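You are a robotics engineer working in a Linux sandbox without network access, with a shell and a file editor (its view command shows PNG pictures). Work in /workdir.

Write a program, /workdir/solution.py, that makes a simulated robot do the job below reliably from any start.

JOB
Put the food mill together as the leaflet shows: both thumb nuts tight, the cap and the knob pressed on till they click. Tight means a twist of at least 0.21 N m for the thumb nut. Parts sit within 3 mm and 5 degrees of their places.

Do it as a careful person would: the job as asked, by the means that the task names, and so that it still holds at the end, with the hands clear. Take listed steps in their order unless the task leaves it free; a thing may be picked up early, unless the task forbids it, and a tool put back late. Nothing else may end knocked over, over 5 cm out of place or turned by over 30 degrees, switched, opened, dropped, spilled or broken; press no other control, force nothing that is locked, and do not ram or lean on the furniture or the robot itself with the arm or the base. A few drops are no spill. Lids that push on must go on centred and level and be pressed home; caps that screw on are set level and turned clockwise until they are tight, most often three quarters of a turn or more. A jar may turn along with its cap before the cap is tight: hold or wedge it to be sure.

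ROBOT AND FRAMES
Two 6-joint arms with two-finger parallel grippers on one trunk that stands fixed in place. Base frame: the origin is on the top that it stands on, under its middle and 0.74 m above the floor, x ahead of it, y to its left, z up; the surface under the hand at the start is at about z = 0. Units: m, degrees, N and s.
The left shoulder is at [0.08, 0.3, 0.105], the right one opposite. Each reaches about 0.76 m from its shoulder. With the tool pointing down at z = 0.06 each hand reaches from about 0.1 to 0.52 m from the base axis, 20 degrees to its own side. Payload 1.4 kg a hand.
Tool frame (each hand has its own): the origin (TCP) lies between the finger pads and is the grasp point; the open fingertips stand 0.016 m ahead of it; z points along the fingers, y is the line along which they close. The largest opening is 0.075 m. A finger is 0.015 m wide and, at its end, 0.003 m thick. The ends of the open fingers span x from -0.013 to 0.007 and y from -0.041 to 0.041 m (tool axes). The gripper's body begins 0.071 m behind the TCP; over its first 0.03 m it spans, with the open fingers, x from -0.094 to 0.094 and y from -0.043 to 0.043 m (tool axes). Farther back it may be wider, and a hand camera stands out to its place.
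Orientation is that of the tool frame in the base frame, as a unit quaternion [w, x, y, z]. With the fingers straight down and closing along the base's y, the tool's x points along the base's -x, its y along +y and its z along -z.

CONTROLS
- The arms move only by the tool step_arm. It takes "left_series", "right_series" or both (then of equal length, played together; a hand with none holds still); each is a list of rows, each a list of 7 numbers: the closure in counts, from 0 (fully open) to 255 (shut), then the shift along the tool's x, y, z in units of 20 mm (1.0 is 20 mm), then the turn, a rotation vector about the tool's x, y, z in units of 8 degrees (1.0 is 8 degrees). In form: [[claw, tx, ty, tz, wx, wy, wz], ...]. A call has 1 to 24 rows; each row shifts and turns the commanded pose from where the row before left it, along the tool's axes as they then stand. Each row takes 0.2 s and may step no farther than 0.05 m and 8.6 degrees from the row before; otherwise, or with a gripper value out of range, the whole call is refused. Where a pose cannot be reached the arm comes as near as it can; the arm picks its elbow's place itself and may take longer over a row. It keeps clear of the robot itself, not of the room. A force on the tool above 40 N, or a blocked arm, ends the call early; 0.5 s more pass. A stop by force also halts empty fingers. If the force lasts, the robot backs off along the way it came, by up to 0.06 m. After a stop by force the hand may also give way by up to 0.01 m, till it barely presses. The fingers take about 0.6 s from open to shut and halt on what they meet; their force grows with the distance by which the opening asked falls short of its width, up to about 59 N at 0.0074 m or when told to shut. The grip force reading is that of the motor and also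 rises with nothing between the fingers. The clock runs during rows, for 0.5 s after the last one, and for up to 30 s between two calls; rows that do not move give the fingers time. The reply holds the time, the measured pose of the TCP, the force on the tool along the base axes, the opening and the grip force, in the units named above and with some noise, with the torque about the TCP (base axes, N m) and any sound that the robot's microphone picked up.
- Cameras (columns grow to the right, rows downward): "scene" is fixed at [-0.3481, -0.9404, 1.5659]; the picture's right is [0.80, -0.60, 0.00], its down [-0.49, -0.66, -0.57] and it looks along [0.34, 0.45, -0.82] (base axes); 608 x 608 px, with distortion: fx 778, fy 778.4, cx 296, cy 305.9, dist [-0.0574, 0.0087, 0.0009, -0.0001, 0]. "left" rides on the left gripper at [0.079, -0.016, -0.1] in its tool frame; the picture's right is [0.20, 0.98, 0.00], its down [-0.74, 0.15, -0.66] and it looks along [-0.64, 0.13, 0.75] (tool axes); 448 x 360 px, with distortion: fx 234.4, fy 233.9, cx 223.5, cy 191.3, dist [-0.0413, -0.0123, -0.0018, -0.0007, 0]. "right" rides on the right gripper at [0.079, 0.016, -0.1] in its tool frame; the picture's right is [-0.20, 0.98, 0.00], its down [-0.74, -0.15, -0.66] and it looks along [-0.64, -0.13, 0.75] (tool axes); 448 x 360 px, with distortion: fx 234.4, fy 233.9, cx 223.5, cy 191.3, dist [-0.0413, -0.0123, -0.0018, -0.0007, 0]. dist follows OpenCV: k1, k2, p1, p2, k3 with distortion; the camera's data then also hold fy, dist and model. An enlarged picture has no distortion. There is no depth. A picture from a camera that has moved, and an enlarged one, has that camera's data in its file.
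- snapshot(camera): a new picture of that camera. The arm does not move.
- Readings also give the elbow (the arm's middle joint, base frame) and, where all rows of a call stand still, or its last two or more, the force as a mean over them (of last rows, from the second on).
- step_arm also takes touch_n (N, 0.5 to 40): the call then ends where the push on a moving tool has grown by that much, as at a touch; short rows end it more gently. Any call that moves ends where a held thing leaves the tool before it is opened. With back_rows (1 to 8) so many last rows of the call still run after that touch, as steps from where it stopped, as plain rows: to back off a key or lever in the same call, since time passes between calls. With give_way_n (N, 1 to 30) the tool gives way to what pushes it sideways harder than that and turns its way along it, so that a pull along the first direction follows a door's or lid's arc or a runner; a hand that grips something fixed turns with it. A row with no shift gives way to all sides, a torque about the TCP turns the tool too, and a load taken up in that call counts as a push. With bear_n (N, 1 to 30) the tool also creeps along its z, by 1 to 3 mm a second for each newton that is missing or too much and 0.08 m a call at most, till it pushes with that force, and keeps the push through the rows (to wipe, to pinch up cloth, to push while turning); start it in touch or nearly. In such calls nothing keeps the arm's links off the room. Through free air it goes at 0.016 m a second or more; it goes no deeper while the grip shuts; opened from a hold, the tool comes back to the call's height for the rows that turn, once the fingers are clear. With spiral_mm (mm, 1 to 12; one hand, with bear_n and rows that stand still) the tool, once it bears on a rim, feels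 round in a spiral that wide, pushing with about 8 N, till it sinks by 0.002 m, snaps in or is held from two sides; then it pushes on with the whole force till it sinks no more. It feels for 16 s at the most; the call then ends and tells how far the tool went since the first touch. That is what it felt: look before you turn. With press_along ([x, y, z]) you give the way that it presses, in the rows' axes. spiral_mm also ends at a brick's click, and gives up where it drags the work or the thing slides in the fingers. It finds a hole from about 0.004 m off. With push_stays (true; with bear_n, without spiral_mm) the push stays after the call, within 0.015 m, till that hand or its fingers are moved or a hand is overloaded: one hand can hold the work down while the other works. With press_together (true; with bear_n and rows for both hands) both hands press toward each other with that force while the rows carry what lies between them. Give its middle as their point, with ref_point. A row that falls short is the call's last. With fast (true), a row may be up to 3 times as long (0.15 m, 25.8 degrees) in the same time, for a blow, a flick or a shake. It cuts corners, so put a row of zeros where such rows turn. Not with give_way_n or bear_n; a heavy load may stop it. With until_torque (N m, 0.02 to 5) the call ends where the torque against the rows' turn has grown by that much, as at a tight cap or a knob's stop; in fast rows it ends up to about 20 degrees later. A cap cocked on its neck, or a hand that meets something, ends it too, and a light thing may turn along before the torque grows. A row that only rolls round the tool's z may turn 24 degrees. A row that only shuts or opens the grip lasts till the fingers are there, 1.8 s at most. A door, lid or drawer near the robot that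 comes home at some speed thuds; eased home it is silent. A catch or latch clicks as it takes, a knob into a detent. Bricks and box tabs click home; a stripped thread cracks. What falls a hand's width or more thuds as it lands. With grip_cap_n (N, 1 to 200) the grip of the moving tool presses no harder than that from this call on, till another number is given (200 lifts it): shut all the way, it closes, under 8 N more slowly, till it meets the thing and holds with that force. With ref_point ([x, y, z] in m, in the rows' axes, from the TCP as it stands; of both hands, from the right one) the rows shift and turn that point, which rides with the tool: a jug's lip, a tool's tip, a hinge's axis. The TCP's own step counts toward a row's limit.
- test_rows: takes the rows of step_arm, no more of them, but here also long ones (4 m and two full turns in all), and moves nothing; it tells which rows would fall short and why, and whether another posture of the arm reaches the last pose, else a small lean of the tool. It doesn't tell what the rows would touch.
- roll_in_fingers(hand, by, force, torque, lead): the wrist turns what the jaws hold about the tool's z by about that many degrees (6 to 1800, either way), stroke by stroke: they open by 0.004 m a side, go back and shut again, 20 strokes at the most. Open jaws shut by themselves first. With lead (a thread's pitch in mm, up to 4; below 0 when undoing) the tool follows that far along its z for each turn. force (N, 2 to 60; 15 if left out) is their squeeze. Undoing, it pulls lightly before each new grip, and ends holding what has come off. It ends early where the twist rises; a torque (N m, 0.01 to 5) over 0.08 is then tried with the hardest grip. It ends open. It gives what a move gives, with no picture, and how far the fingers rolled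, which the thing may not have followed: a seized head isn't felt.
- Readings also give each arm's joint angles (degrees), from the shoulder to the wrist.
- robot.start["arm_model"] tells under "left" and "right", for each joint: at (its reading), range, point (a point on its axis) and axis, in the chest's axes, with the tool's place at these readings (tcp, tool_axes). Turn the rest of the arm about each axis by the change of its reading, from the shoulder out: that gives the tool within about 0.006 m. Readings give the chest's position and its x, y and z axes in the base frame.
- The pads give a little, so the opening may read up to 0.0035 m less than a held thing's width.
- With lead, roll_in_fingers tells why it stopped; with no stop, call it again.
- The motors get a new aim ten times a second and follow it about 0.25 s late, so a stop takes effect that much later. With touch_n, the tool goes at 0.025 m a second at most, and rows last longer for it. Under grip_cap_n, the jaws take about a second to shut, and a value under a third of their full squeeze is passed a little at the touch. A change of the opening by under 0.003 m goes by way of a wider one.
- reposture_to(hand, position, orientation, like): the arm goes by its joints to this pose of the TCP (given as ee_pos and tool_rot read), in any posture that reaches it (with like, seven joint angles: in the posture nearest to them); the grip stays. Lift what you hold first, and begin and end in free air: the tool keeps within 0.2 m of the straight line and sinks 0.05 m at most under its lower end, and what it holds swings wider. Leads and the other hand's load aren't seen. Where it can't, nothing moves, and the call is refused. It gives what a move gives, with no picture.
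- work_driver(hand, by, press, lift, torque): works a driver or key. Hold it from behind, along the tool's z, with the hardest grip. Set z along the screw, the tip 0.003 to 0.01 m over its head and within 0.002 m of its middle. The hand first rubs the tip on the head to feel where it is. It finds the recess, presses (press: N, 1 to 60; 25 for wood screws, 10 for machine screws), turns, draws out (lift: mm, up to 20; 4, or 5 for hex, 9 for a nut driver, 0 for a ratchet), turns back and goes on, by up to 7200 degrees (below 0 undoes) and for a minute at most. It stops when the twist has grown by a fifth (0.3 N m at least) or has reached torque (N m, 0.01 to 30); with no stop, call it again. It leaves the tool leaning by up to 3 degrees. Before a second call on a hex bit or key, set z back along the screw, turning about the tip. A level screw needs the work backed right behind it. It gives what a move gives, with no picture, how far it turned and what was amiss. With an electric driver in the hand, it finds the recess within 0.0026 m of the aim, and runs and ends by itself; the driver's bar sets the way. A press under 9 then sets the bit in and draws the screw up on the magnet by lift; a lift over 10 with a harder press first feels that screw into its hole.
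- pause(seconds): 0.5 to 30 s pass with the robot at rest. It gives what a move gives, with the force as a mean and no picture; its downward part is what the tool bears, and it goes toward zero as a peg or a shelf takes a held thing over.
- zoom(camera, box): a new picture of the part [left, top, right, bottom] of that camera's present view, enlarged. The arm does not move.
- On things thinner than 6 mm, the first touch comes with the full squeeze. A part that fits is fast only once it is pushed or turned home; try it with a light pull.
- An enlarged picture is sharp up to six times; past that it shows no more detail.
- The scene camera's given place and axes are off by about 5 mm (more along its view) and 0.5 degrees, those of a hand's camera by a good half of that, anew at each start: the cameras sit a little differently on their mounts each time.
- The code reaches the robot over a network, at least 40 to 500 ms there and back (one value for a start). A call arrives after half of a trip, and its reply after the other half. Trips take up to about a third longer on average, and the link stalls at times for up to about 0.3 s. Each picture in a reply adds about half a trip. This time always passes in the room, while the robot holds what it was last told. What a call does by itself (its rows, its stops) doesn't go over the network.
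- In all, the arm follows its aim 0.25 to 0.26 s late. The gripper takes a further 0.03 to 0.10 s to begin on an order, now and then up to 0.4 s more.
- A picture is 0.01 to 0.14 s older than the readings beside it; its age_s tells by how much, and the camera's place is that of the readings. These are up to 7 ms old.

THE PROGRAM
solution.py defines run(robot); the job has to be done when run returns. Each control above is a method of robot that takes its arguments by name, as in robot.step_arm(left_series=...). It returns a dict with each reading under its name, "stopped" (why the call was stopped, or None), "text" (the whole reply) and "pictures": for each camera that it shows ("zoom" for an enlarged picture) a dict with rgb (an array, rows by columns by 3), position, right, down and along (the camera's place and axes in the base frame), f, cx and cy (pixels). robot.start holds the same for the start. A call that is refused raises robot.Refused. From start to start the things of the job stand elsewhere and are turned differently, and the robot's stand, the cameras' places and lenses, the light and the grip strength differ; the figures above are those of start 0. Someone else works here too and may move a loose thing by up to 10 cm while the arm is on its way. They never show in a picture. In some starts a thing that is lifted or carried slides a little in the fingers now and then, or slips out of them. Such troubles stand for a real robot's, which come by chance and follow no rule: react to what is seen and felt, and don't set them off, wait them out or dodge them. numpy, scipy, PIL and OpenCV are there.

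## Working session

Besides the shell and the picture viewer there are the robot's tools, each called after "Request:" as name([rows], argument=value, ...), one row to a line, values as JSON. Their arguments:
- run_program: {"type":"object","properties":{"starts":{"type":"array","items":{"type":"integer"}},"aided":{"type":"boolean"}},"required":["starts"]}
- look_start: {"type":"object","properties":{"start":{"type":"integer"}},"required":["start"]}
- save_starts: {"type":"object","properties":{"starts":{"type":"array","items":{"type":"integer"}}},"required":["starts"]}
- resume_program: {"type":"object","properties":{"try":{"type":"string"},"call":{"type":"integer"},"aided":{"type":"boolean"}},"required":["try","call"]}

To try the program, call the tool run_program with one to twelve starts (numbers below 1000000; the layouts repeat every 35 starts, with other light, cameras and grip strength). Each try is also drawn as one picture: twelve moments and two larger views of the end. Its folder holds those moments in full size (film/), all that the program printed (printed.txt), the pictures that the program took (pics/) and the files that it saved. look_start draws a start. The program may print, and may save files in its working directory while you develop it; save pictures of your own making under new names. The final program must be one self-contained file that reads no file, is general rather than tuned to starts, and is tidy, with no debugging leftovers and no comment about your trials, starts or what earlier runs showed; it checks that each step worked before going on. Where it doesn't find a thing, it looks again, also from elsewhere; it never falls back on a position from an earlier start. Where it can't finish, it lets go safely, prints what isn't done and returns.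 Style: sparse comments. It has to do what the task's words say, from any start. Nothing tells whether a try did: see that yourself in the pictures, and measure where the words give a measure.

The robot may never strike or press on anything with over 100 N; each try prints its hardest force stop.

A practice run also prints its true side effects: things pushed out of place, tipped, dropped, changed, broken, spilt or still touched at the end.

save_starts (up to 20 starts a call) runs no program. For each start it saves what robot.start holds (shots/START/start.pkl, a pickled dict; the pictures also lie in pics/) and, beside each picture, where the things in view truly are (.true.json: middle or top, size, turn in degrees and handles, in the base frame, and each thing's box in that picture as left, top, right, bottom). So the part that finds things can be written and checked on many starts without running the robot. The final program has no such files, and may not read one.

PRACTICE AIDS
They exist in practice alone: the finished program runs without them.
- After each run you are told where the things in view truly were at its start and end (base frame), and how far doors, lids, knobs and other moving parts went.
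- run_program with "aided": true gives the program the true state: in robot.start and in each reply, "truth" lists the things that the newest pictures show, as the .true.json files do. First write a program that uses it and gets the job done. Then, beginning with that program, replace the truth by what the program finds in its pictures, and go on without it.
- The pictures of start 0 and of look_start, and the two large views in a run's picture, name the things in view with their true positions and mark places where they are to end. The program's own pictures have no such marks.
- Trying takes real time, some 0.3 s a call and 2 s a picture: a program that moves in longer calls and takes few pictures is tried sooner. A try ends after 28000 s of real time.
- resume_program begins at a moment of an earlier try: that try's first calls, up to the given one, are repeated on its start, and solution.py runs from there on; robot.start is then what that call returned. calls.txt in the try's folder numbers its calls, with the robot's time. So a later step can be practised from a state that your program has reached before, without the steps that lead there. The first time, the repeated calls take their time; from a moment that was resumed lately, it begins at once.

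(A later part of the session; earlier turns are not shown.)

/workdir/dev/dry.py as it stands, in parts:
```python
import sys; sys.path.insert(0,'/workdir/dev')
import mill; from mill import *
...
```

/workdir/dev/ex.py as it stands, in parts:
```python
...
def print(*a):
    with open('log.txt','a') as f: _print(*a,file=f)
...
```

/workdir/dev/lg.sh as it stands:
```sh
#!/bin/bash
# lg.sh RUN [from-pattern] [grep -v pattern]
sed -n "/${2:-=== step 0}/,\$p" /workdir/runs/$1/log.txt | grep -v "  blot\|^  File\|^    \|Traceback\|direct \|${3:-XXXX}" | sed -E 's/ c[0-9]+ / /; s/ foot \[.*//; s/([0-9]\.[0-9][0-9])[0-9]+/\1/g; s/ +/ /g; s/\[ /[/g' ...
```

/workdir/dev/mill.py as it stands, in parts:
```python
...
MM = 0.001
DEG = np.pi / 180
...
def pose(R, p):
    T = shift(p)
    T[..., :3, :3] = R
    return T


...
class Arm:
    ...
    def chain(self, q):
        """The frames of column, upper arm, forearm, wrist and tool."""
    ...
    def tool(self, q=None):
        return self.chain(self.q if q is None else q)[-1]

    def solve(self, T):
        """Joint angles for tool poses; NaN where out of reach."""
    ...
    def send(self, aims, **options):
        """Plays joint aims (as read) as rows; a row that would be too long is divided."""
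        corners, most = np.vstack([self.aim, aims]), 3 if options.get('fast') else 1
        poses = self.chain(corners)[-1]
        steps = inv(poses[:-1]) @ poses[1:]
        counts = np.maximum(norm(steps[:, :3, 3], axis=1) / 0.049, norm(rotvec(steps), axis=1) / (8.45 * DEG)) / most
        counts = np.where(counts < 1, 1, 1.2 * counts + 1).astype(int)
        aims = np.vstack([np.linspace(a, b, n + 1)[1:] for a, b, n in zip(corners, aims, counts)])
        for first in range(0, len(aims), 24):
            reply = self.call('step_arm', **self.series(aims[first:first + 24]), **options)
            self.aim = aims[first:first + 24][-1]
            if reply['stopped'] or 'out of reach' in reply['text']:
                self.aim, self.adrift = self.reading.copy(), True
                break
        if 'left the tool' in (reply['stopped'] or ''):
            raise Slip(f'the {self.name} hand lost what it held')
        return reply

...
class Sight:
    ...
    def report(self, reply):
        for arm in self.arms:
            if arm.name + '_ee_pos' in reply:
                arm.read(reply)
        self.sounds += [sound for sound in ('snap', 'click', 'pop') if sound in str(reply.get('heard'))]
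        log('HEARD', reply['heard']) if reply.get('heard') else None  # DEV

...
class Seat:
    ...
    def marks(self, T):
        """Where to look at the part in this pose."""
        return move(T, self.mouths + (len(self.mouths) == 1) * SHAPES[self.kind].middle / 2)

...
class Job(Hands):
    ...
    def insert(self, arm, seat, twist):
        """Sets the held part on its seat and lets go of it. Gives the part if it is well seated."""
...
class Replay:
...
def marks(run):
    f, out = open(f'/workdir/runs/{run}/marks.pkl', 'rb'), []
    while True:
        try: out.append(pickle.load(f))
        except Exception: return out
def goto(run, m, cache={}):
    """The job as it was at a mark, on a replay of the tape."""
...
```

```bash
cd /workdir; cat src/80_grips.py; W=135 dev/lg.sh 022_start58 "=== step 11" "stack\|direct\|ground\|pecked\|slid\|rubbed" | head -44
```

```text
# ---------------------------------------------------------------- ways to hold the parts

class Grip:
    """A family of grasps (tool poses in the part's frame). Lengths are given in mm and angles in degrees.

    steep: the largest pitch at which the part can be set on its seat. hinge: the part's axis to tip it about.
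    """

    def __init__(self, kind, width, opening, frames, pitches, aheads, steep=90, hinge=1, askew=False):
        self.kind, self.width, self.opening, self.hinge, self.askew = kind, width * MM, opening * MM, hinge, askew
        self.narrow = self.width + (7 + 3 * askew) * MM       # the least opening that goes round the part
        pitch, ahead = (np.tile(a.ravel(), len(frames)) for a in np.meshgrid(pitches, aheads))
        grasps = np.repeat(frames, len(pitch) // len(frames), 0) @ DOWN @ turn(1, pitch * DEG) @ rise(-ahead * MM)
        grasps = grasps @ shift([4 * MM * askew, 0, 0])
        hand, near = gripper(opening, 1).dots(6 * MM), cKDTree(SHAPES[kind].dots(3 * MM))
        free = near.query(move(grasps, hand), distance_upper_bound=0.01)[0].min(1) > 2 * MM
        self.grasps, pitch = grasps[free], abs(pitch[free])
        self.costs = np.minimum(pitch, 180 - pitch) / 40 + (ahead[free] - min(aheads)) / 8 + 8 * askew * abs(self.grasps[:, 2, 1])
        self.seat_costs = np.where(pitch <= steep, 2 * pitch / steep, np.inf)

    def holds(self, width):
        return max(self.width - 5 * MM, 1.1 * MM) < width < self.width + (3.5 + 7 * self.askew) * MM

    def only(self, chosen):
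        few = copy.copy(self)
        few.grasps = self.grasps[chosen]
        return few


def axial(*heights):
    return rise(np.multiply(heights, MM))


def on_rim(radius, height, slope, bearings):
    at = shift([0, radius * MM, height * MM]) @ turn(0, -slope * DEG)
    return each(turn(2, bearings), each(at, HALVES) @ shift([-3 * MM, 0, 0]))


def along(xs, height, rolls=(0,)):
    return each(shift([[x * MM, 0, height * MM] for x in xs]), each(turn(0, np.multiply(rolls, DEG)), HALVES))


def askew(height):
    return axial(height) @ turn(0, np.array([-25, -13, 0, 13, 25]) * DEG)


def reversible(turns, length):
    return np.vstack([turns, each(rise(length * MM) @ turn(0, np.pi), turns)])


ROUND, HALVES, QUARTERS = (turn(2, degrees(0, 360, step)) for step in (15, 180, 90))
ALL_WAYS = np.r_[-180:180:7.5]
UNROUND = {'hopper': HALVES, 'paddle': HALVES, 'bridge': reversible(HALVES, 10), 'crank': ROUND[:1]}
SYMMETRIES = {**dict.fromkeys(SHAPES, ROUND), 'tube': reversible(ROUND, 95), 'bush': reversible(ROUND, 27), **UNROUND}
GRIPS = {kind: Grip(kind, *rest) for kind, *rest in [
    ('tube', 21.7, 38, axial(62, 76), np.r_[-90:91:7.5], [4]),
    ('bowl', 4, 26, on_rim(65.3, 36.5, 21.5, 0), np.r_[-40:41:8], [8]),
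    ('hopper', 2.5, 26, on_rim(74.2, 50.2, 32.5, degrees(-52, 53, 13)), np.r_[-40:41:8], [8]),
    ('sieve', 12.2, 28, axial(11), np.r_[-45:46:7.5], [9.5, 12]),
    ('paddle', 12.8, 28, each(axial(50), ROUND[:12]), np.r_[-75:76:7.5], [4]),
    ('bush', 23.8, 38, axial(15), np.r_[-90:91:7.5], [4, 7, 10]),
    ('bridge', 27.7, 44, along([0, -25, 25], 5), np.r_[-35:36:5], [5, 8, 13]),
    ('nut', 29.8, 44, axial(11), np.r_[ALL_WAYS, -4, 4, -11, 11], [7, 9.5, 12], 11),
    ('crank', 24.2, 38, along([28], 5.5), np.r_[-35:36:5], [6, 9, 12.5]),
    ('knob', 29.8, 44, axial(27), ALL_WAYS, [4, 8], 53),
    ('cap', 21.8, 36, axial(8), ALL_WAYS, [8, 10, 12.5], 53)]}
# Grips that only serve to set a part down again: out of a tight spot, or right side up.
MAKESHIFTS = [
    Grip('bush', 23.8, 42, askew(15), ALL_WAYS, [8, 13, 18], askew=True),
    Grip('nut', 29.8, 44, askew(11), ALL_WAYS, [11, 14], askew=True),
    Grip('knob', 29.8, 46, askew(27), ALL_WAYS, [8, 13], askew=True),
    Grip('cap', 21.8, 37, askew(9), ALL_WAYS, [12, 14.5], askew=True),
    Grip('sieve', 2.7, 20, shift([37 * MM, 0, 1.35 * MM]) @ turn(1, np.pi / 2) @ QUARTERS[1::2], np.r_[-45:46:9], [7]),
    Grip('paddle', 12.8, 28, each(axial(50), ROUND[:12]), [-90, -82, 82, 90], [4]),
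    Grip('bridge', 27.7, 44, along([-95, -70, 70, 95], 5), np.r_[-35:36:7], [5, 8, 13]),
    Grip('bridge', 10, 28, along([-70, -25, 25, 70], 5, [-90, 90]), np.r_[-30:31:10], [6], hinge=0),
    Grip('crank', 10.9, 28, along([28], 5.5, [-90, 90]), np.r_[-30:31:10], [7], hinge=0),
    Grip('crank', 24.2, 38, along([28], 5.5, [180]), np.r_[-40:41:10], [7, 11], hinge=0)]
# From how far tipped a part that is let go falls onto its base (degrees).
RIGHTING = dict(tube=0, bowl=0, hopper=0, sieve=60, paddle=45, bush=20, bridge=52, nut=20, crank=50, knob=15, cap=24)


def equivalents(part):
    T = part.T
    if part.kind not in UNROUND and abs(T[2, 2]) < 0.99:
        T = T @ turn(2, np.arctan2(T[2, 1], T[2, 0]))
    return each(T, SYMMETRIES[part.kind])


def rate(space, grip, poses, travel=0.012, most_lean=6, wary=None):
    """Per pose of a part and grasp: how awkward it is to hold it there and raise it; inf where that cannot be done."""
    arm, bridge = space.arm, grip.kind == 'bridge'
    tools, pivots = each(poses, grip.grasps), np.repeat(poses, len(grip.grasps), 0)
    q, costs, k = np.zeros((len(tools), 6)), np.zeros(len(tools)), np.flatnonzero(tools[:, 2, 2] < -0.4)
    q[k] = arm.solve(tools[k])
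    k = k[arm.leeway(q[k]) > 1]
    gaps = space.from_robot(q[k], grip.opening)
    costs[k] = 60 * np.maximum(0.04 - gaps, 0) + 400 * np.maximum(0.012 - gaps, 0)
    k, hand = k[gaps > MM], arm.hand(grip.opening).dots(9 * MM)
    k = k[space.over(tools[k], arm.hand(grip.narrow).dots(9 * MM), 2 * MM) > MM]
    for stop, most, weight in ((rise(travel + 3 * MM) @ tools, most_lean, 0.5), (tools @ rise(-0.02), 12, 0),
                               (tools @ rise(-0.045), 20, 0)):
        about = pivots[k, :3, 3] + travel * UP if weight else stop[k, :3, 3]
        there, leans = arm.lean(stop[k], about, most, pivots[k, :3, 0] if weight and bridge else None)
        ok = np.isfinite(leans)
        ok[ok] = space.clear(there[ok], 2 * MM, grip.narrow, under=MM)
        k = k[ok]
        costs[k] += weight * leans[ok] + 2 / (2 + arm.leeway(there[ok]))
    costs[k] += 8 / (2 + arm.leeway(q[k])) + abs(q[k, 4:]) @ [0.8, 0.3]
    costs[k] += 25 * np.maximum(norm(tools[k, :2, 3] - arm.base[:2], axis=1) - 0.45, 0)
    for margin, penalty in ((2, 2.5), (4, 1.2), (6, 0.6), (10, 0.3)):
        costs[k] += penalty * (space.over(tools[k], hand, margin * MM) < MM)
    if wary:
        costs[k] += 100 * np.maximum(-wary.over(tools[k], hand, 4 * MM), 0)
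    out = np.full(len(tools), np.inf)
    out[k] = costs[k]
    return out.reshape(len(poses), -1)
1379.7 #821 === step 11 knob
1394.9 #829 inspect knob 0.46 [0.18 -0.71 0.01] [1.86 2.72 2.44] 79.72
1394.9 #829 plan knob 36.40 right False pitch 120.00 False None
1410.4 #832 pregrasp knob 0.22 [-0.10 -0.11 0.00] [-0.47]
1410.4 #832 TROUBLE the knob is no longer where it was
1417.3 #838 inspect knob 0.46 [0.18 -0.72 0.01] [-3.65 -4.86 1.51] 82.75
1417.3 #838 plan knob 9.04 right True pitch 37.50 False None
1422.8 #841 pregrasp knob 0.50 [4.52 -8.89 0.31] [6.32]
1429.8 #846 at grasp [-1.08 0.19 2.06] [-1.7 9.3 7.4]
1431.0 #847 gripped 29.00 [-0.18 -1.91 0.41]
1434.9 #850 held [np.float64(0.61), np.float64(0.55)]
1434.9 #850 in hand knob 0.70 moved [-0.94 -0.65 -3.91] [0.80 6.75 0.26] [-2.95]
1448.0 #858 held [np.float64(0.49), np.float64(0.34)]
1448.0 #858 measure knob [1, 1, 1] 0.54 0.84 moved [0.63 1.20 -1.72] [-0.57 1.48 -0.11] st [-0.8 3.9 -0.6]
1451.1 #862 held [np.float64(0.51), np.float64(0.51)]
1451.1 #862 measure knob [1, 1, 1] 0.52 0.85 moved [-0.40 -0.47 -1.82] [-0.14 -0.59 0.14] st [-0.8 3.8 -0.6]
1455.6 #865 line up 0.76 [4.53] settled 0.59
1461.0 #867 pressed 5.00 9.81 [1. -0.1 7.6]
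1464.2 #868 pressed 11.00 8.62 [-0.3 -0.5 8.8]
1468.3 #869 pressed 17.00 7.89 [-0.8 -0.6 10.4]
1472.7 #870 pressed 23.00 6.50 [-1. -2. 10.9]
1478.0 #871 pressed 29.00 5.22 [-2.2 -1.2 13.4]
1484.3 #873 pressed 35.00 -4.86 [-0.7 -0.5 10.1]
1485.5 #874 TROUBLE the knob does not click home
1513.4 #886 held [np.float64(0.48), np.float64(0.36)]
1513.4 #886 measure knob [1, 1, 1] 0.46 0.80 moved [0.52 1.22 1.88 ] [-1.29 -0.32 -0.51] st [-1.8 4.1 0.2]
1516.7 #890 held [np.float64(0.47), np.float64(0.39)]
1516.7 #890 measure knob [1, 1, 1] 0.55 0.80 moved [1.05 -2.50 -0.96] [-1.20 -1.98 -0.40] st [-1.4 3.2 0.6]
1523.2 #894 line up 2.76 [3.18] settled 0.31
1528.5 #896 pressed 5.00 9.70 [0.3 -0.3 7.9]
1532.0 #897 pressed 11.00 8.82 [-0.2 -1.2 9.3]
1535.8 #898 pressed 17.00 8.13 [-0.3 -1.3 11.2]
1540.5 #899 pressed 23.00 7.76 [-1.1 -2.1 12.9]
1545.7 #900 pressed 29.00 6.29 [-1.3 -1.5 15. ]
1552.1 #902 pressed 35.00 5.24 [-0.9 -0.6 13.6]
1554.6 #904 TROUBLE the knob does not click home
1569.4 #910 held [np.float64(0.46), np.float64(0.32)]
1569.4 #910 in hand knob 0.53 moved [-1.07 2.91 0.40] [-0.29 -2.69 -0.10] [1.77]
1586.4 #923 inspect knob 0.38 [0.18 -0.72 0.01] [-3.30 2.85 -2.16] 81.54
1603.7 #932 searched knob look_around 6 []
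1610.3 #938 scan knob [0.18 -0.72 0.01] 0.87 [0.18 -0.71 0.02] 0.47 [0.18 -0.72 0.02] 0.41 [0.19 -0.71 0.01] 0.34 0.86
1610.3 #938 inspect knob 0.86 [0.18 -0.72 0.01] [2.34 3.38 3.02] 93.89
1610.3 #938 plan knob 36.95 right False pitch 97.50 True [0.18 -0.72 0.01]
1628.8 #941 pregrasp knob 0.76 [-2.25 -1.72 0.00] [1.74]
```

```bash
cd /workdir; cat > /tmp/se2.py <<'EOF'
import sys; sys.path.insert(0,'/workdir/dev')
from mill import *
import mill; mill.log=lambda *a:None
run='022_start7'; R=Replay(run)
m=[x for x in marks(run) if x[0]<756][-1]; print(m[:2])
S,args=goto(run,m); a=S.arms[1]
C=a.chain(a.aim)[-1]
print('off',a.offset/DEG)
for k in range(m[0]+1,763):
    name,kw,d=R.calls[k-1][:3]
    if isinstance(d,dict): S.report(d)
    if 'right_series' in kw and name=='step_arm':
        for r in np.array(kw['right_series']):
            C=C@pose(Rotation.from_rotvec(r[4:]*8*DEG).as_matrix(),r[1:4]*0.02)
            if k>757: print('      row',np.round(a.solve(C)/DEG,2))
        print(k,'aim',np.round(a.solve(C)/DEG,2),'read',np.round(a.reading/DEG,2),d['right_joint angles'],np.round(a.tool()[:3,3]/MM,1))
EOF
timeout 100 python /tmp/se2.py
```

```text
(753, 'plan')
off [-0.072  0.502 -1.097  5.683  2.156 -0.631]
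754 aim [-50.39  31.97  62.6   51.86  -0.69  58.82] read [-50.08  31.54  62.34  52.52  -0.09  58.62] [-50.1, 31.5, 0.0, 62.5, 52.4, 89.9, 58.6] [ 425.5 -659.9  144. ]
755 aim [-47.43  46.9   44.67  76.98  -9.89 -46.69] read [-47.65  46.06  45.21  76.34  -9.41 -46.35] [-47.6, 46.2, 0.0, 44.8, 76.6, 80.6, -46.3] [ 379.6 -640.5   91.5]
757 aim [-46.47  45.22  55.85  66.78  -9.76 -45.76] read [-46.54  45.65  55.9   67.25  -9.51 -46.24] [-46.5, 45.7, 0.0, 55.8, 67.3, 80.5, -46.2] [ 386.4 -634.2   48.1]
      row [-46.8   45.09  55.13  66.81  -9.66 -45.7 ]
      row [-47.07  44.98  54.85  66.85  -9.57 -45.64]
758 aim [-47.07  44.98  54.85  66.85  -9.57 -45.64] read [-46.84  45.77  54.21  67.53  -9.51 -45.94] [-46.8, 45.7, 0.0, 54.3, 67.5, 80.5, -45.9] [ 388.4 -639.5   54.6]
      row [-47.03  45.13  54.97  66.8   -9.55 -45.65]
      row [-46.91  45.18  55.45  66.47  -9.5  -45.68]
      row [-46.7   45.16  56.39  65.79  -9.42 -45.74]
      row [-46.57  45.15  56.95  65.38  -9.37 -45.78]
      row [-46.5   45.15  57.23  65.17  -9.34 -45.8 ]
      row [-46.48  45.15  57.32  65.1   -9.33 -45.8 ]
759 aim [-46.48  45.15  57.32  65.1   -9.33 -45.8 ] read [-46.58  45.58  57.54  65.28  -9.4  -45.78] [-46.6, 45.7, 0.0, 57.2, 65.5, 80.6, -45.8] [ 387.1 -635.5   41.5]
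      row [-46.57  45.19  56.68  65.59  -9.38 -46.13]
      row [-46.67  45.24  56.32  66.07  -9.43 -46.39]
760 aim [-46.67  45.24  56.32  66.07  -9.43 -46.39] read [-46.73  45.68  57.33  65.49  -9.41 -46.13] [-46.7, 45.7, 0.0, 57.2, 65.6, 80.6, -46.1] [ 386.1 -636.5   41.6]
      row [-46.54  45.19  56.07  66.12  -9.46 -46.19]
      row [-46.41  45.16  55.81  66.18  -9.5  -45.99]
761 aim [-46.41  45.16  55.81  66.18  -9.5  -45.99] read [-46.47  45.57  55.41  66.22  -9.49 -45.97] [-46.5, 45.6, 0.0, 55.3, 66.3, 80.5, -46.0] [ 391.2 -638.3   50.9]
      row [-46.51  45.08  54.56  67.18  -9.51 -46.09]
      row [-46.79  44.96  53.34  68.46  -9.55 -46.37]
      row [-47.06  44.88  51.13  70.77  -9.62 -46.66]
      row [-47.21  45.08  48.81  73.04  -9.68 -46.81]
      row [-47.35  45.66  46.49  75.19  -9.73 -46.95]
      row [-47.43  46.18  45.1   76.41  -9.76 -47.03]
      row [-47.46  46.3   44.41  77.02  -9.78 -47.06]
      row [-47.48  46.33  44.18  77.23  -9.78 -47.08]
762 aim [-47.48  46.33  44.18  77.23  -9.78 -47.08] read [-47.13  45.49  44.78  76.43  -9.41 -46.83] [-47.1, 45.5, 0.0, 44.7, 76.5, 80.6, -46.8] [ 383.4 -638.8   97.7]
```

```bash
cd /workdir; cat runs/022_*/log.txt | grep " inspect " | awk '{a[$4]=a[$4]" "substr($5,2,3)} END {for(k in a) print k,a[k]}'; echo; cat runs/022_*/log.txt | grep " pregrasp " | awk '{a[$4]=a[$4]" "substr($5,2,3)} END {for(k in a) print k,a[k]}'; echo; cat runs/022_*/log.txt | grep " in hand " | awk '{a[$5]=a[$5]" "substr($6,2,3)} END {for(k in a) print k,a[k]}'; cat runs/022_*/log.txt | grep TROUBLE | cut -d' ' -f3- | sed 's/.*TROUBLE//' | sort | uniq -c
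```

```text
inspect  ube ube owl opp iev add ush rid ut ut ut ube ube owl owl opp iev add ush rid ut ut ran nob ap ap ube ube owl opp iev add ush rid ut ut ut ran nob ap ube ube owl owl owl opp opp opp iev add ush rid ut ut ran ran ran ran ran nob nob ap ube ube owl opp iev add ush rid ut ut ut ran nob ap ube ube ube owl opp iev add ush rid ut ut ran nob ap ube ube owl opp iev add add ush rid ut ut ut ut ran nob nob nob nob nob nob ap ube ube owl opp iev add ush rid ut ut ran ran nob ap ap ube ube owl opp iev add ush rid ut ut ran nob ap ut ube ube owl opp iev iev iev add add ush rid ut ut ut ut ut ut ut ut ut ut ut ut ut ut ap ube ube owl opp iev add ush rid ut

pregrasp  ube ube owl opp iev add ush rid ut ut ut ube ube owl opp iev add ush rid ut ut ran nob ap ap ube ube owl opp iev add ush rid ut ut ran nob ap ube ube owl owl opp iev add ush rid ut ut ran ran ran ran nob nob ap ube ube owl opp iev add ush rid ut ut ut ran nob ap ube ube ube owl opp iev add ush rid ut ut ran nob ap ube ube owl opp iev add add ush rid ut ut ut ran nob nob nob nob nob ap ube ube owl opp iev add ush rid ut ut ran ran nob ap ap ube ube owl opp iev add ush rid ut ut ran nob ap ut ube ube owl opp iev iev add add ush rid ut ut ap ube ube owl opp iev add ush rid ut

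hand  ube ube owl opp iev add ush rid ut ut ut ut ube ube owl opp iev add ush rid ut ut ran nob ap ap ap ube ube owl opp iev add ush rid ut ut ran nob ap ube ube owl opp iev add ush rid ut ut ran ran ran ran ran nob ap ube ube owl opp iev add ush rid ut ut ut ut ran nob ap ube ube ube ube owl opp iev add ush rid ut ut ran nob ap ube ube owl opp iev add ush rid ut ut ran nob nob nob nob nob ap ube ube owl opp iev add ush rid ut ut ran nob ap ube ube owl opp iev add ush rid ut ut ran nob ap ube ube owl opp iev add add ush rid ut ut ut ube ube owl opp iev add ush rid ut
      1  the bowl is no longer where it was
      1  the cap is no longer where it was
      2  the crank does not go down onto its seat
      2  the fingers are blocked at the crank
      1  the fingers are blocked at the knob
      1  the fingers are blocked at the paddle
      4  the fingers missed the nut
      2  the knob does not click home
      1  the knob is no longer where it was
      1  the nut does not go down onto its seat
      1  the nut is no longer where it was
      1  the paddle has slipped out of the fingers
      1  the right hand lost what it held
      1  the seat of the crank is out of reach
      1  the sieve is no longer where it was
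      4  there is no way to grasp the nut
```

```bash
cd /workdir; W=135 dev/lg.sh 022_start58 "=== step 11" "stack\|direct\|ground\|pecked\|slid\|rubbed" | sed -n 45,75p;  W=135 dev/lg.sh 022_start2 "=== step 1 " "zzz" | tail -22
```

```text
1634.5 #945 at grasp [-0.93 0.54 1.68] [-1.4 4.1 4.8]
1635.7 #946 gripped 28.50 [-0.73 -0.66 0.95]
1659.8 #962 inspect knob 0.81 [0.07 -0.59 0.02 ] [-1.02 0.45 2.46] 94.00
1659.8 #962 plan knob 11.92 right False pitch 67.50 False [0.07 -0.59 0.01]
1666.0 #965 pregrasp knob 0.78 [-2.18 4.30 -0.02] [1.01]
1673.0 #970 at grasp [-1.63 0.01 1.64] [-0.3 -5.8 6.4]
1674.2 #971 gripped 28.30 [-1.93 0.30 1.44]
1677.3 #974 in hand knob 0.75 moved [-1.93 -2.78 -2.90] [1.04 -5.02 -1.46] [0.17]
1690.9 #979 in hand knob 0.91 moved [-2.59 -0.76 -1.48] [0.73 -1.13 -1.21] [0.59]
1709.2 #993 inspect knob 0.86 [0.21 -0.04 0.04 ] [-5.19 -9.23 -0.26 ] 0.91
1709.2 #993 plan knob 2.81 right True pitch 15.00 False [0.21 -0.04 0.03]
1714.3 #996 pregrasp knob 0.78 [0.36 0.41 0.01] [1.24]
1720.0 #1000 at grasp [-0.69 -0.33 -2.10] [-0.3 -1.2 -1.3]
1721.2 #1001 gripped 28.40 [-0.39 0.15 -1.61]
1725.1 #1004 in hand knob 0.93 moved [-0.64 1.46 1.96] [-0.53 -1.28 0.08] [-0.07]
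1736.6 #1012 measure knob [1, 1, 1] 0.91 0.84 moved [-0.14 -0.12 -1.42] [-0.17 0.98 0.38] st [-0.7 2.1 -0.5]
1740.0 #1016 measure knob [1, 1, 1] 0.94 0.83 moved [-0.21 -0.69 -0.47] [-0.12 0.06 -0.21 ] st [-0.6 2. -0.9]
1743.5 #1018 line up 0.93 [6.90] settled 0.22
1749.0 #1020 HEARD snap
1749.0 #1020 pressed 5.00 0.69 [1.2 1.6 6.6]
1754.0 #1023 TRUE knob [263. -199. 169.] yaw 52.0 tilt 2 z [0.14, 0.19]
1754.0 #1023 === step 12 cap
1769.1 #1032 inspect cap 0.65 [0.14 -0.57 0.01] [1.55 -3.75 4.56] 1.69
1769.1 #1032 plan cap 3.97 right True pitch 15.00 False None
1774.3 #1035 pregrasp cap 0.80 [-0.47 2.48 0.00] [-0.15]
1781.0 #1040 at grasp [-0.17 -0.71 -1.72] [-0.2 1.1 0.1]
1782.3 #1041 gripped 20.50 [0.61 -1.19 -0.51]
1786.2 #1044 in hand cap 0.99 moved [1.81 -0.02 -0.86] [0.36 3.34 -0.08] [-0.12]
1799.7 #1052 measure cap [1, 1, 1] 0.88 0.81 moved [1.18 0.66 -0.11] [1.12 -2.74 -0.33] st [0.8 1.8 -1. ]
1803.3 #1056 measure cap [1, 1, 1] 0.88 0.79 moved [0.56 -0.54 -0.46] [1.23 -0.73 -0.24] st [1.6 0.7 -1.3]
1809.0 #1060 line up 1.23 [6.02] settled 0.69
```

```bash
cd /workdir; for w in inspect pregrasp; do cat runs/022_*/log.txt | grep " $w " | sed "s/.* $w //" | awk '{a[$1]=a[$1]" "substr($2,3,2)} END {for(k in a) print k,a[k]}'; echo; done; tail -n 22 runs/022_start2/log.txt | cut -c1-150
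```

```text
sieve  65 78 77 62 71 75 69 75 72 81 07 78 81
cap  86 88 88 88 88 88 65 88 88 88 88
nut  83 48 75 72 83 44 78 81 48 52 79 51 79 86 54 52 06 80 76 52 85 79 77 84 20 42 38 45 40 40 38 16 76 37 01 35 27 76 83
hopper  78 85 79 30 33 79 79 79 78 80 79 65 77
bush  86 83 88 52 72 80 87 83 87 64 81
tube  87 88 87 88 88 87 87 85 88 88 88 88 88 88 87 88 87 88 88 87 79 86 87
knob  74 82 59 59 83 87 46 46 38 86 81 86 82 82
crank  74 77 66 82 83 39 78 77 79 80 79 78 81
bridge  86 79 78 81 86 84 80 88 80 79 72
paddle  73 78 70 80 79 73 76 71 77 76 54 76 74
bowl  72 08 71 72 76 16 78 75 73 70 76 71 69 57

sieve  68 65 74 71 75 74 55 74 74 08 78 73
cap  80 79 80 80 78 80 80 80 80 80 03
nut  75 36 67 40 71 51 42 78 40 78 54 43 45 77 01 76 42 42 43 39 75 44 75 75 76
hopper  59 68 64 58 59 66 57 70 63 67 53
bush  69 59 71 76 69 78 75 72 80 73 71
tube  73 74 76 72 71 77 63 65 73 76 75 71 78 74 76 74 78 75 77 77 75 70 73
knob  68 72 69 68 77 77 22 50 76 78 78 71 69
crank  62 72 75 71 43 43 69 69 74 73 76 76
bridge  80 80 79 80 80 80 80 80 80 80 80
paddle  73 69 71 36 35 66 41 63 70 72 73 48 63
bowl  62 52 66 13 52 66 64 57 67 64 68 65

  File "solution.py", line 2318, in insert
    self.hover(arm, seat, twist)
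    ~~~~~~~~~~^^^^^^^^^^^^^^^^^^
  File "solution.py", line 2213, in hover
    self.measure(arm, self.held(arm), seat)
    ~~~~~~~~~~~~^^^^^^^^^^^^^^^^^^^^^^^^^^^
  File "solution.py", line 2151, in measure
    carry(stack + [part] * (not holding), best_step(stack, own, others, lattice(7 * MM, 0.75 * MM), MM))
                                          ~~~~~~~~~^^^^^^^^^^^^^^^^^^^^^^^^^^^^^^^^^^^^^^^^^^^^^^^^^^^^
  File "solution.py", line 515, in best_step
    outlines = [o for o in (Outline(view, body, others, 90) for view in views for body in bodies) if len(o) > 5]
                           ^^^^^^^^^^^^^^^^^^^^^^^^^^^^^^^^^^^^^^^^^^^^^^^^^^^^^^^^^^^^^^^^^^^^^^
  File "solution.py", line 515, in <genexpr>
    outlines = [o for o in (Outline(view, body, others, 90) for view in views for body in bodies) if len(o) > 5]
                            ~~~~~~~^^^^^^^^^^^^^^^^^^^^^^^^
  File "solution.py", line 336, in __init__
    at = np.arange(1, ends[-1], max(2.5, ends[-1] / (8 * count)))
                      ~~~~^^^^
IndexError: index -1 is out of bounds for axis 0 with size 0

 207.9 #106 c27 in hand tube 0.855 moved [ 0.731 -0.178 -0.48 ] [ 0.118 -0.38  -0.114] [0.367]
 219.6 #112 c28 END
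```

```bash
cd /workdir; cat > /tmp/rp.py <<'EOF'
import sys; sys.path.insert(0,'/workdir/dev')
from mill import *
for s in ['16','85','55']:
    R=Replay('022_start'+s)
    for k,c in enumerate(R.calls):
        if c[0]=='reposture_to':
            d,p=c[2],R.calls[k-1][2]; h=c[1]['hand']
            print(s,k,round(d['time_s']-p['time_s'],1),np.round((np.array(d[h+'_ee_pos'])-p[h+'_ee_pos'])/MM,1),p[h+'_gripper_width'],d[h+'_gripper_width'],[l for l in d['text'].split('\n') if not l.startswith(('left','right','time','chest'))])
EOF
python /tmp/rp.py; cat runs/022_*/log.txt | grep "seated? nut" | sed 's/.*seated? nut//' | awk '{printf "%s/%s/%s ", $1,$2,$3}'; cat src/10_geo.py | sed -n 1,30p; grep -n "LOW\|HIGH" src/*.py | grep -v "^src/40"
```

```text
16 4 1.0 [-0.1  0.2 -0.2] 0.0748 0.0748 []
16 6 1.0 [-0.1 -0.1 -0.1] 0.0752 0.0752 []
16 737 1.0 [ 0.  -0.2 -0.1] 0.0498 0.0498 []
16 757 0.9 [-0.1 -0.1  0. ] 0.0498 0.0498 []
16 892 0.9 [-0.2  0.   0. ] 0.0495 0.0495 []
16 914 0.9 [0.  0.1 0. ] 0.0503 0.0503 []
85 4 0.8 [ 0.   0.2 -0.3] 0.0748 0.0748 []
85 6 0.8 [ 0.  -0.2 -0.2] 0.075 0.075 []
85 109 1.1 [ 0.   0.5 -0.1] 0.0439 0.0439 []
85 977 0.8 [-0.1  0.  -0.1] 0.0494 0.0494 []
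55 4 1.0 [-0.3 -0.2 -0.3] 0.0749 0.0749 []
55 6 0.9 [ 0.  -0.1 -0.1] 0.0752 0.0752 []
55 582 1.0 [-0.1 -0.2 -0.2] 0.0496 0.0496 []
55 603 1.0 [0.  0.1 0. ] 0.0503 0.0503 []
55 700 1.0 [0.1 0.1 0.1] 0.0497 0.0497 []
55 720 0.9 [ 0.  -0.1  0. ] 0.05 0.05 []
0.881/0.668/[7.396] 0.960/0.811/[0.397] 0.252/4.221/[5.416] 0.343/3.382/[4.719] 0.853/0.896/[7.509] 0.876/2.527/[1.517] 0.938/0.972/[8.063] 0.872/1.024/[0.444] 0.748/1.362/[7.887] 0.916/1.185/[1.346] 0.671/1.445/[8.039] 0.963/1.047/[1.426] 0.910/0.936/[8.14] 0.963/0.615/[1.805] 0.654/1.562/[7.656] 0.767/0.278/[1.393] 0.888/0.924/[7.806] 0.737/1.059/[1.536] 0.724/1.288/[7.888] 0.890/0.668/[0.498] 0.787/0.808/[7.938] 0.939/0.922/[1.052] 0.973/1.101/[7.601] 0.982/0.376/[2.13] 0.933/0.921/[7.687] 0.979/1.113/[0.731] 0.590/1.678/[7.615] 0.808/0.222/[0.196] 0.702/0.791/[7.684] 0.939/0.663/[0.231] 0.751/0.976/[9.089] 0.841/0.630/[0.138] 0.602/0.921/[7.807] 0.809/1.367/[0.322] 0.872/1.067/[7.616] 0.971/0.914/[2.228] 0.960/1.147/[7.755] 0.939/1.332/[0.116] 0.949/0.928/[8.809] """Assembles the food mill.

Known shapes are fitted to the edges in the pictures. That calibrates both arms against the mill's
foot, finds the loose parts, and measures each held part against its seat before it is lowered.
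"""
import copy
from collections import namedtuple

import cv2
import numpy as np
from scipy.spatial import cKDTree
from scipy.spatial.transform import Rotation

cv2.setNumThreads(1)
MM = 0.001
DEG = np.pi / 180
UP = np.array([0.0, 0.0, 1.0])
norm = np.linalg.norm
rng = np.random.default_rng(0)


class Trouble(Exception):
    """An attempt went wrong; the step may be tried again."""


class Slip(Trouble):
    """The hand no longer holds its part."""


# ---------------------------------------------------------------- poses (4x4, any leading axes)
src/50_space.py:120:        limits = LOW + arm.offset + 3 * DEG, HIGH + arm.offset - 3 * DEG
```

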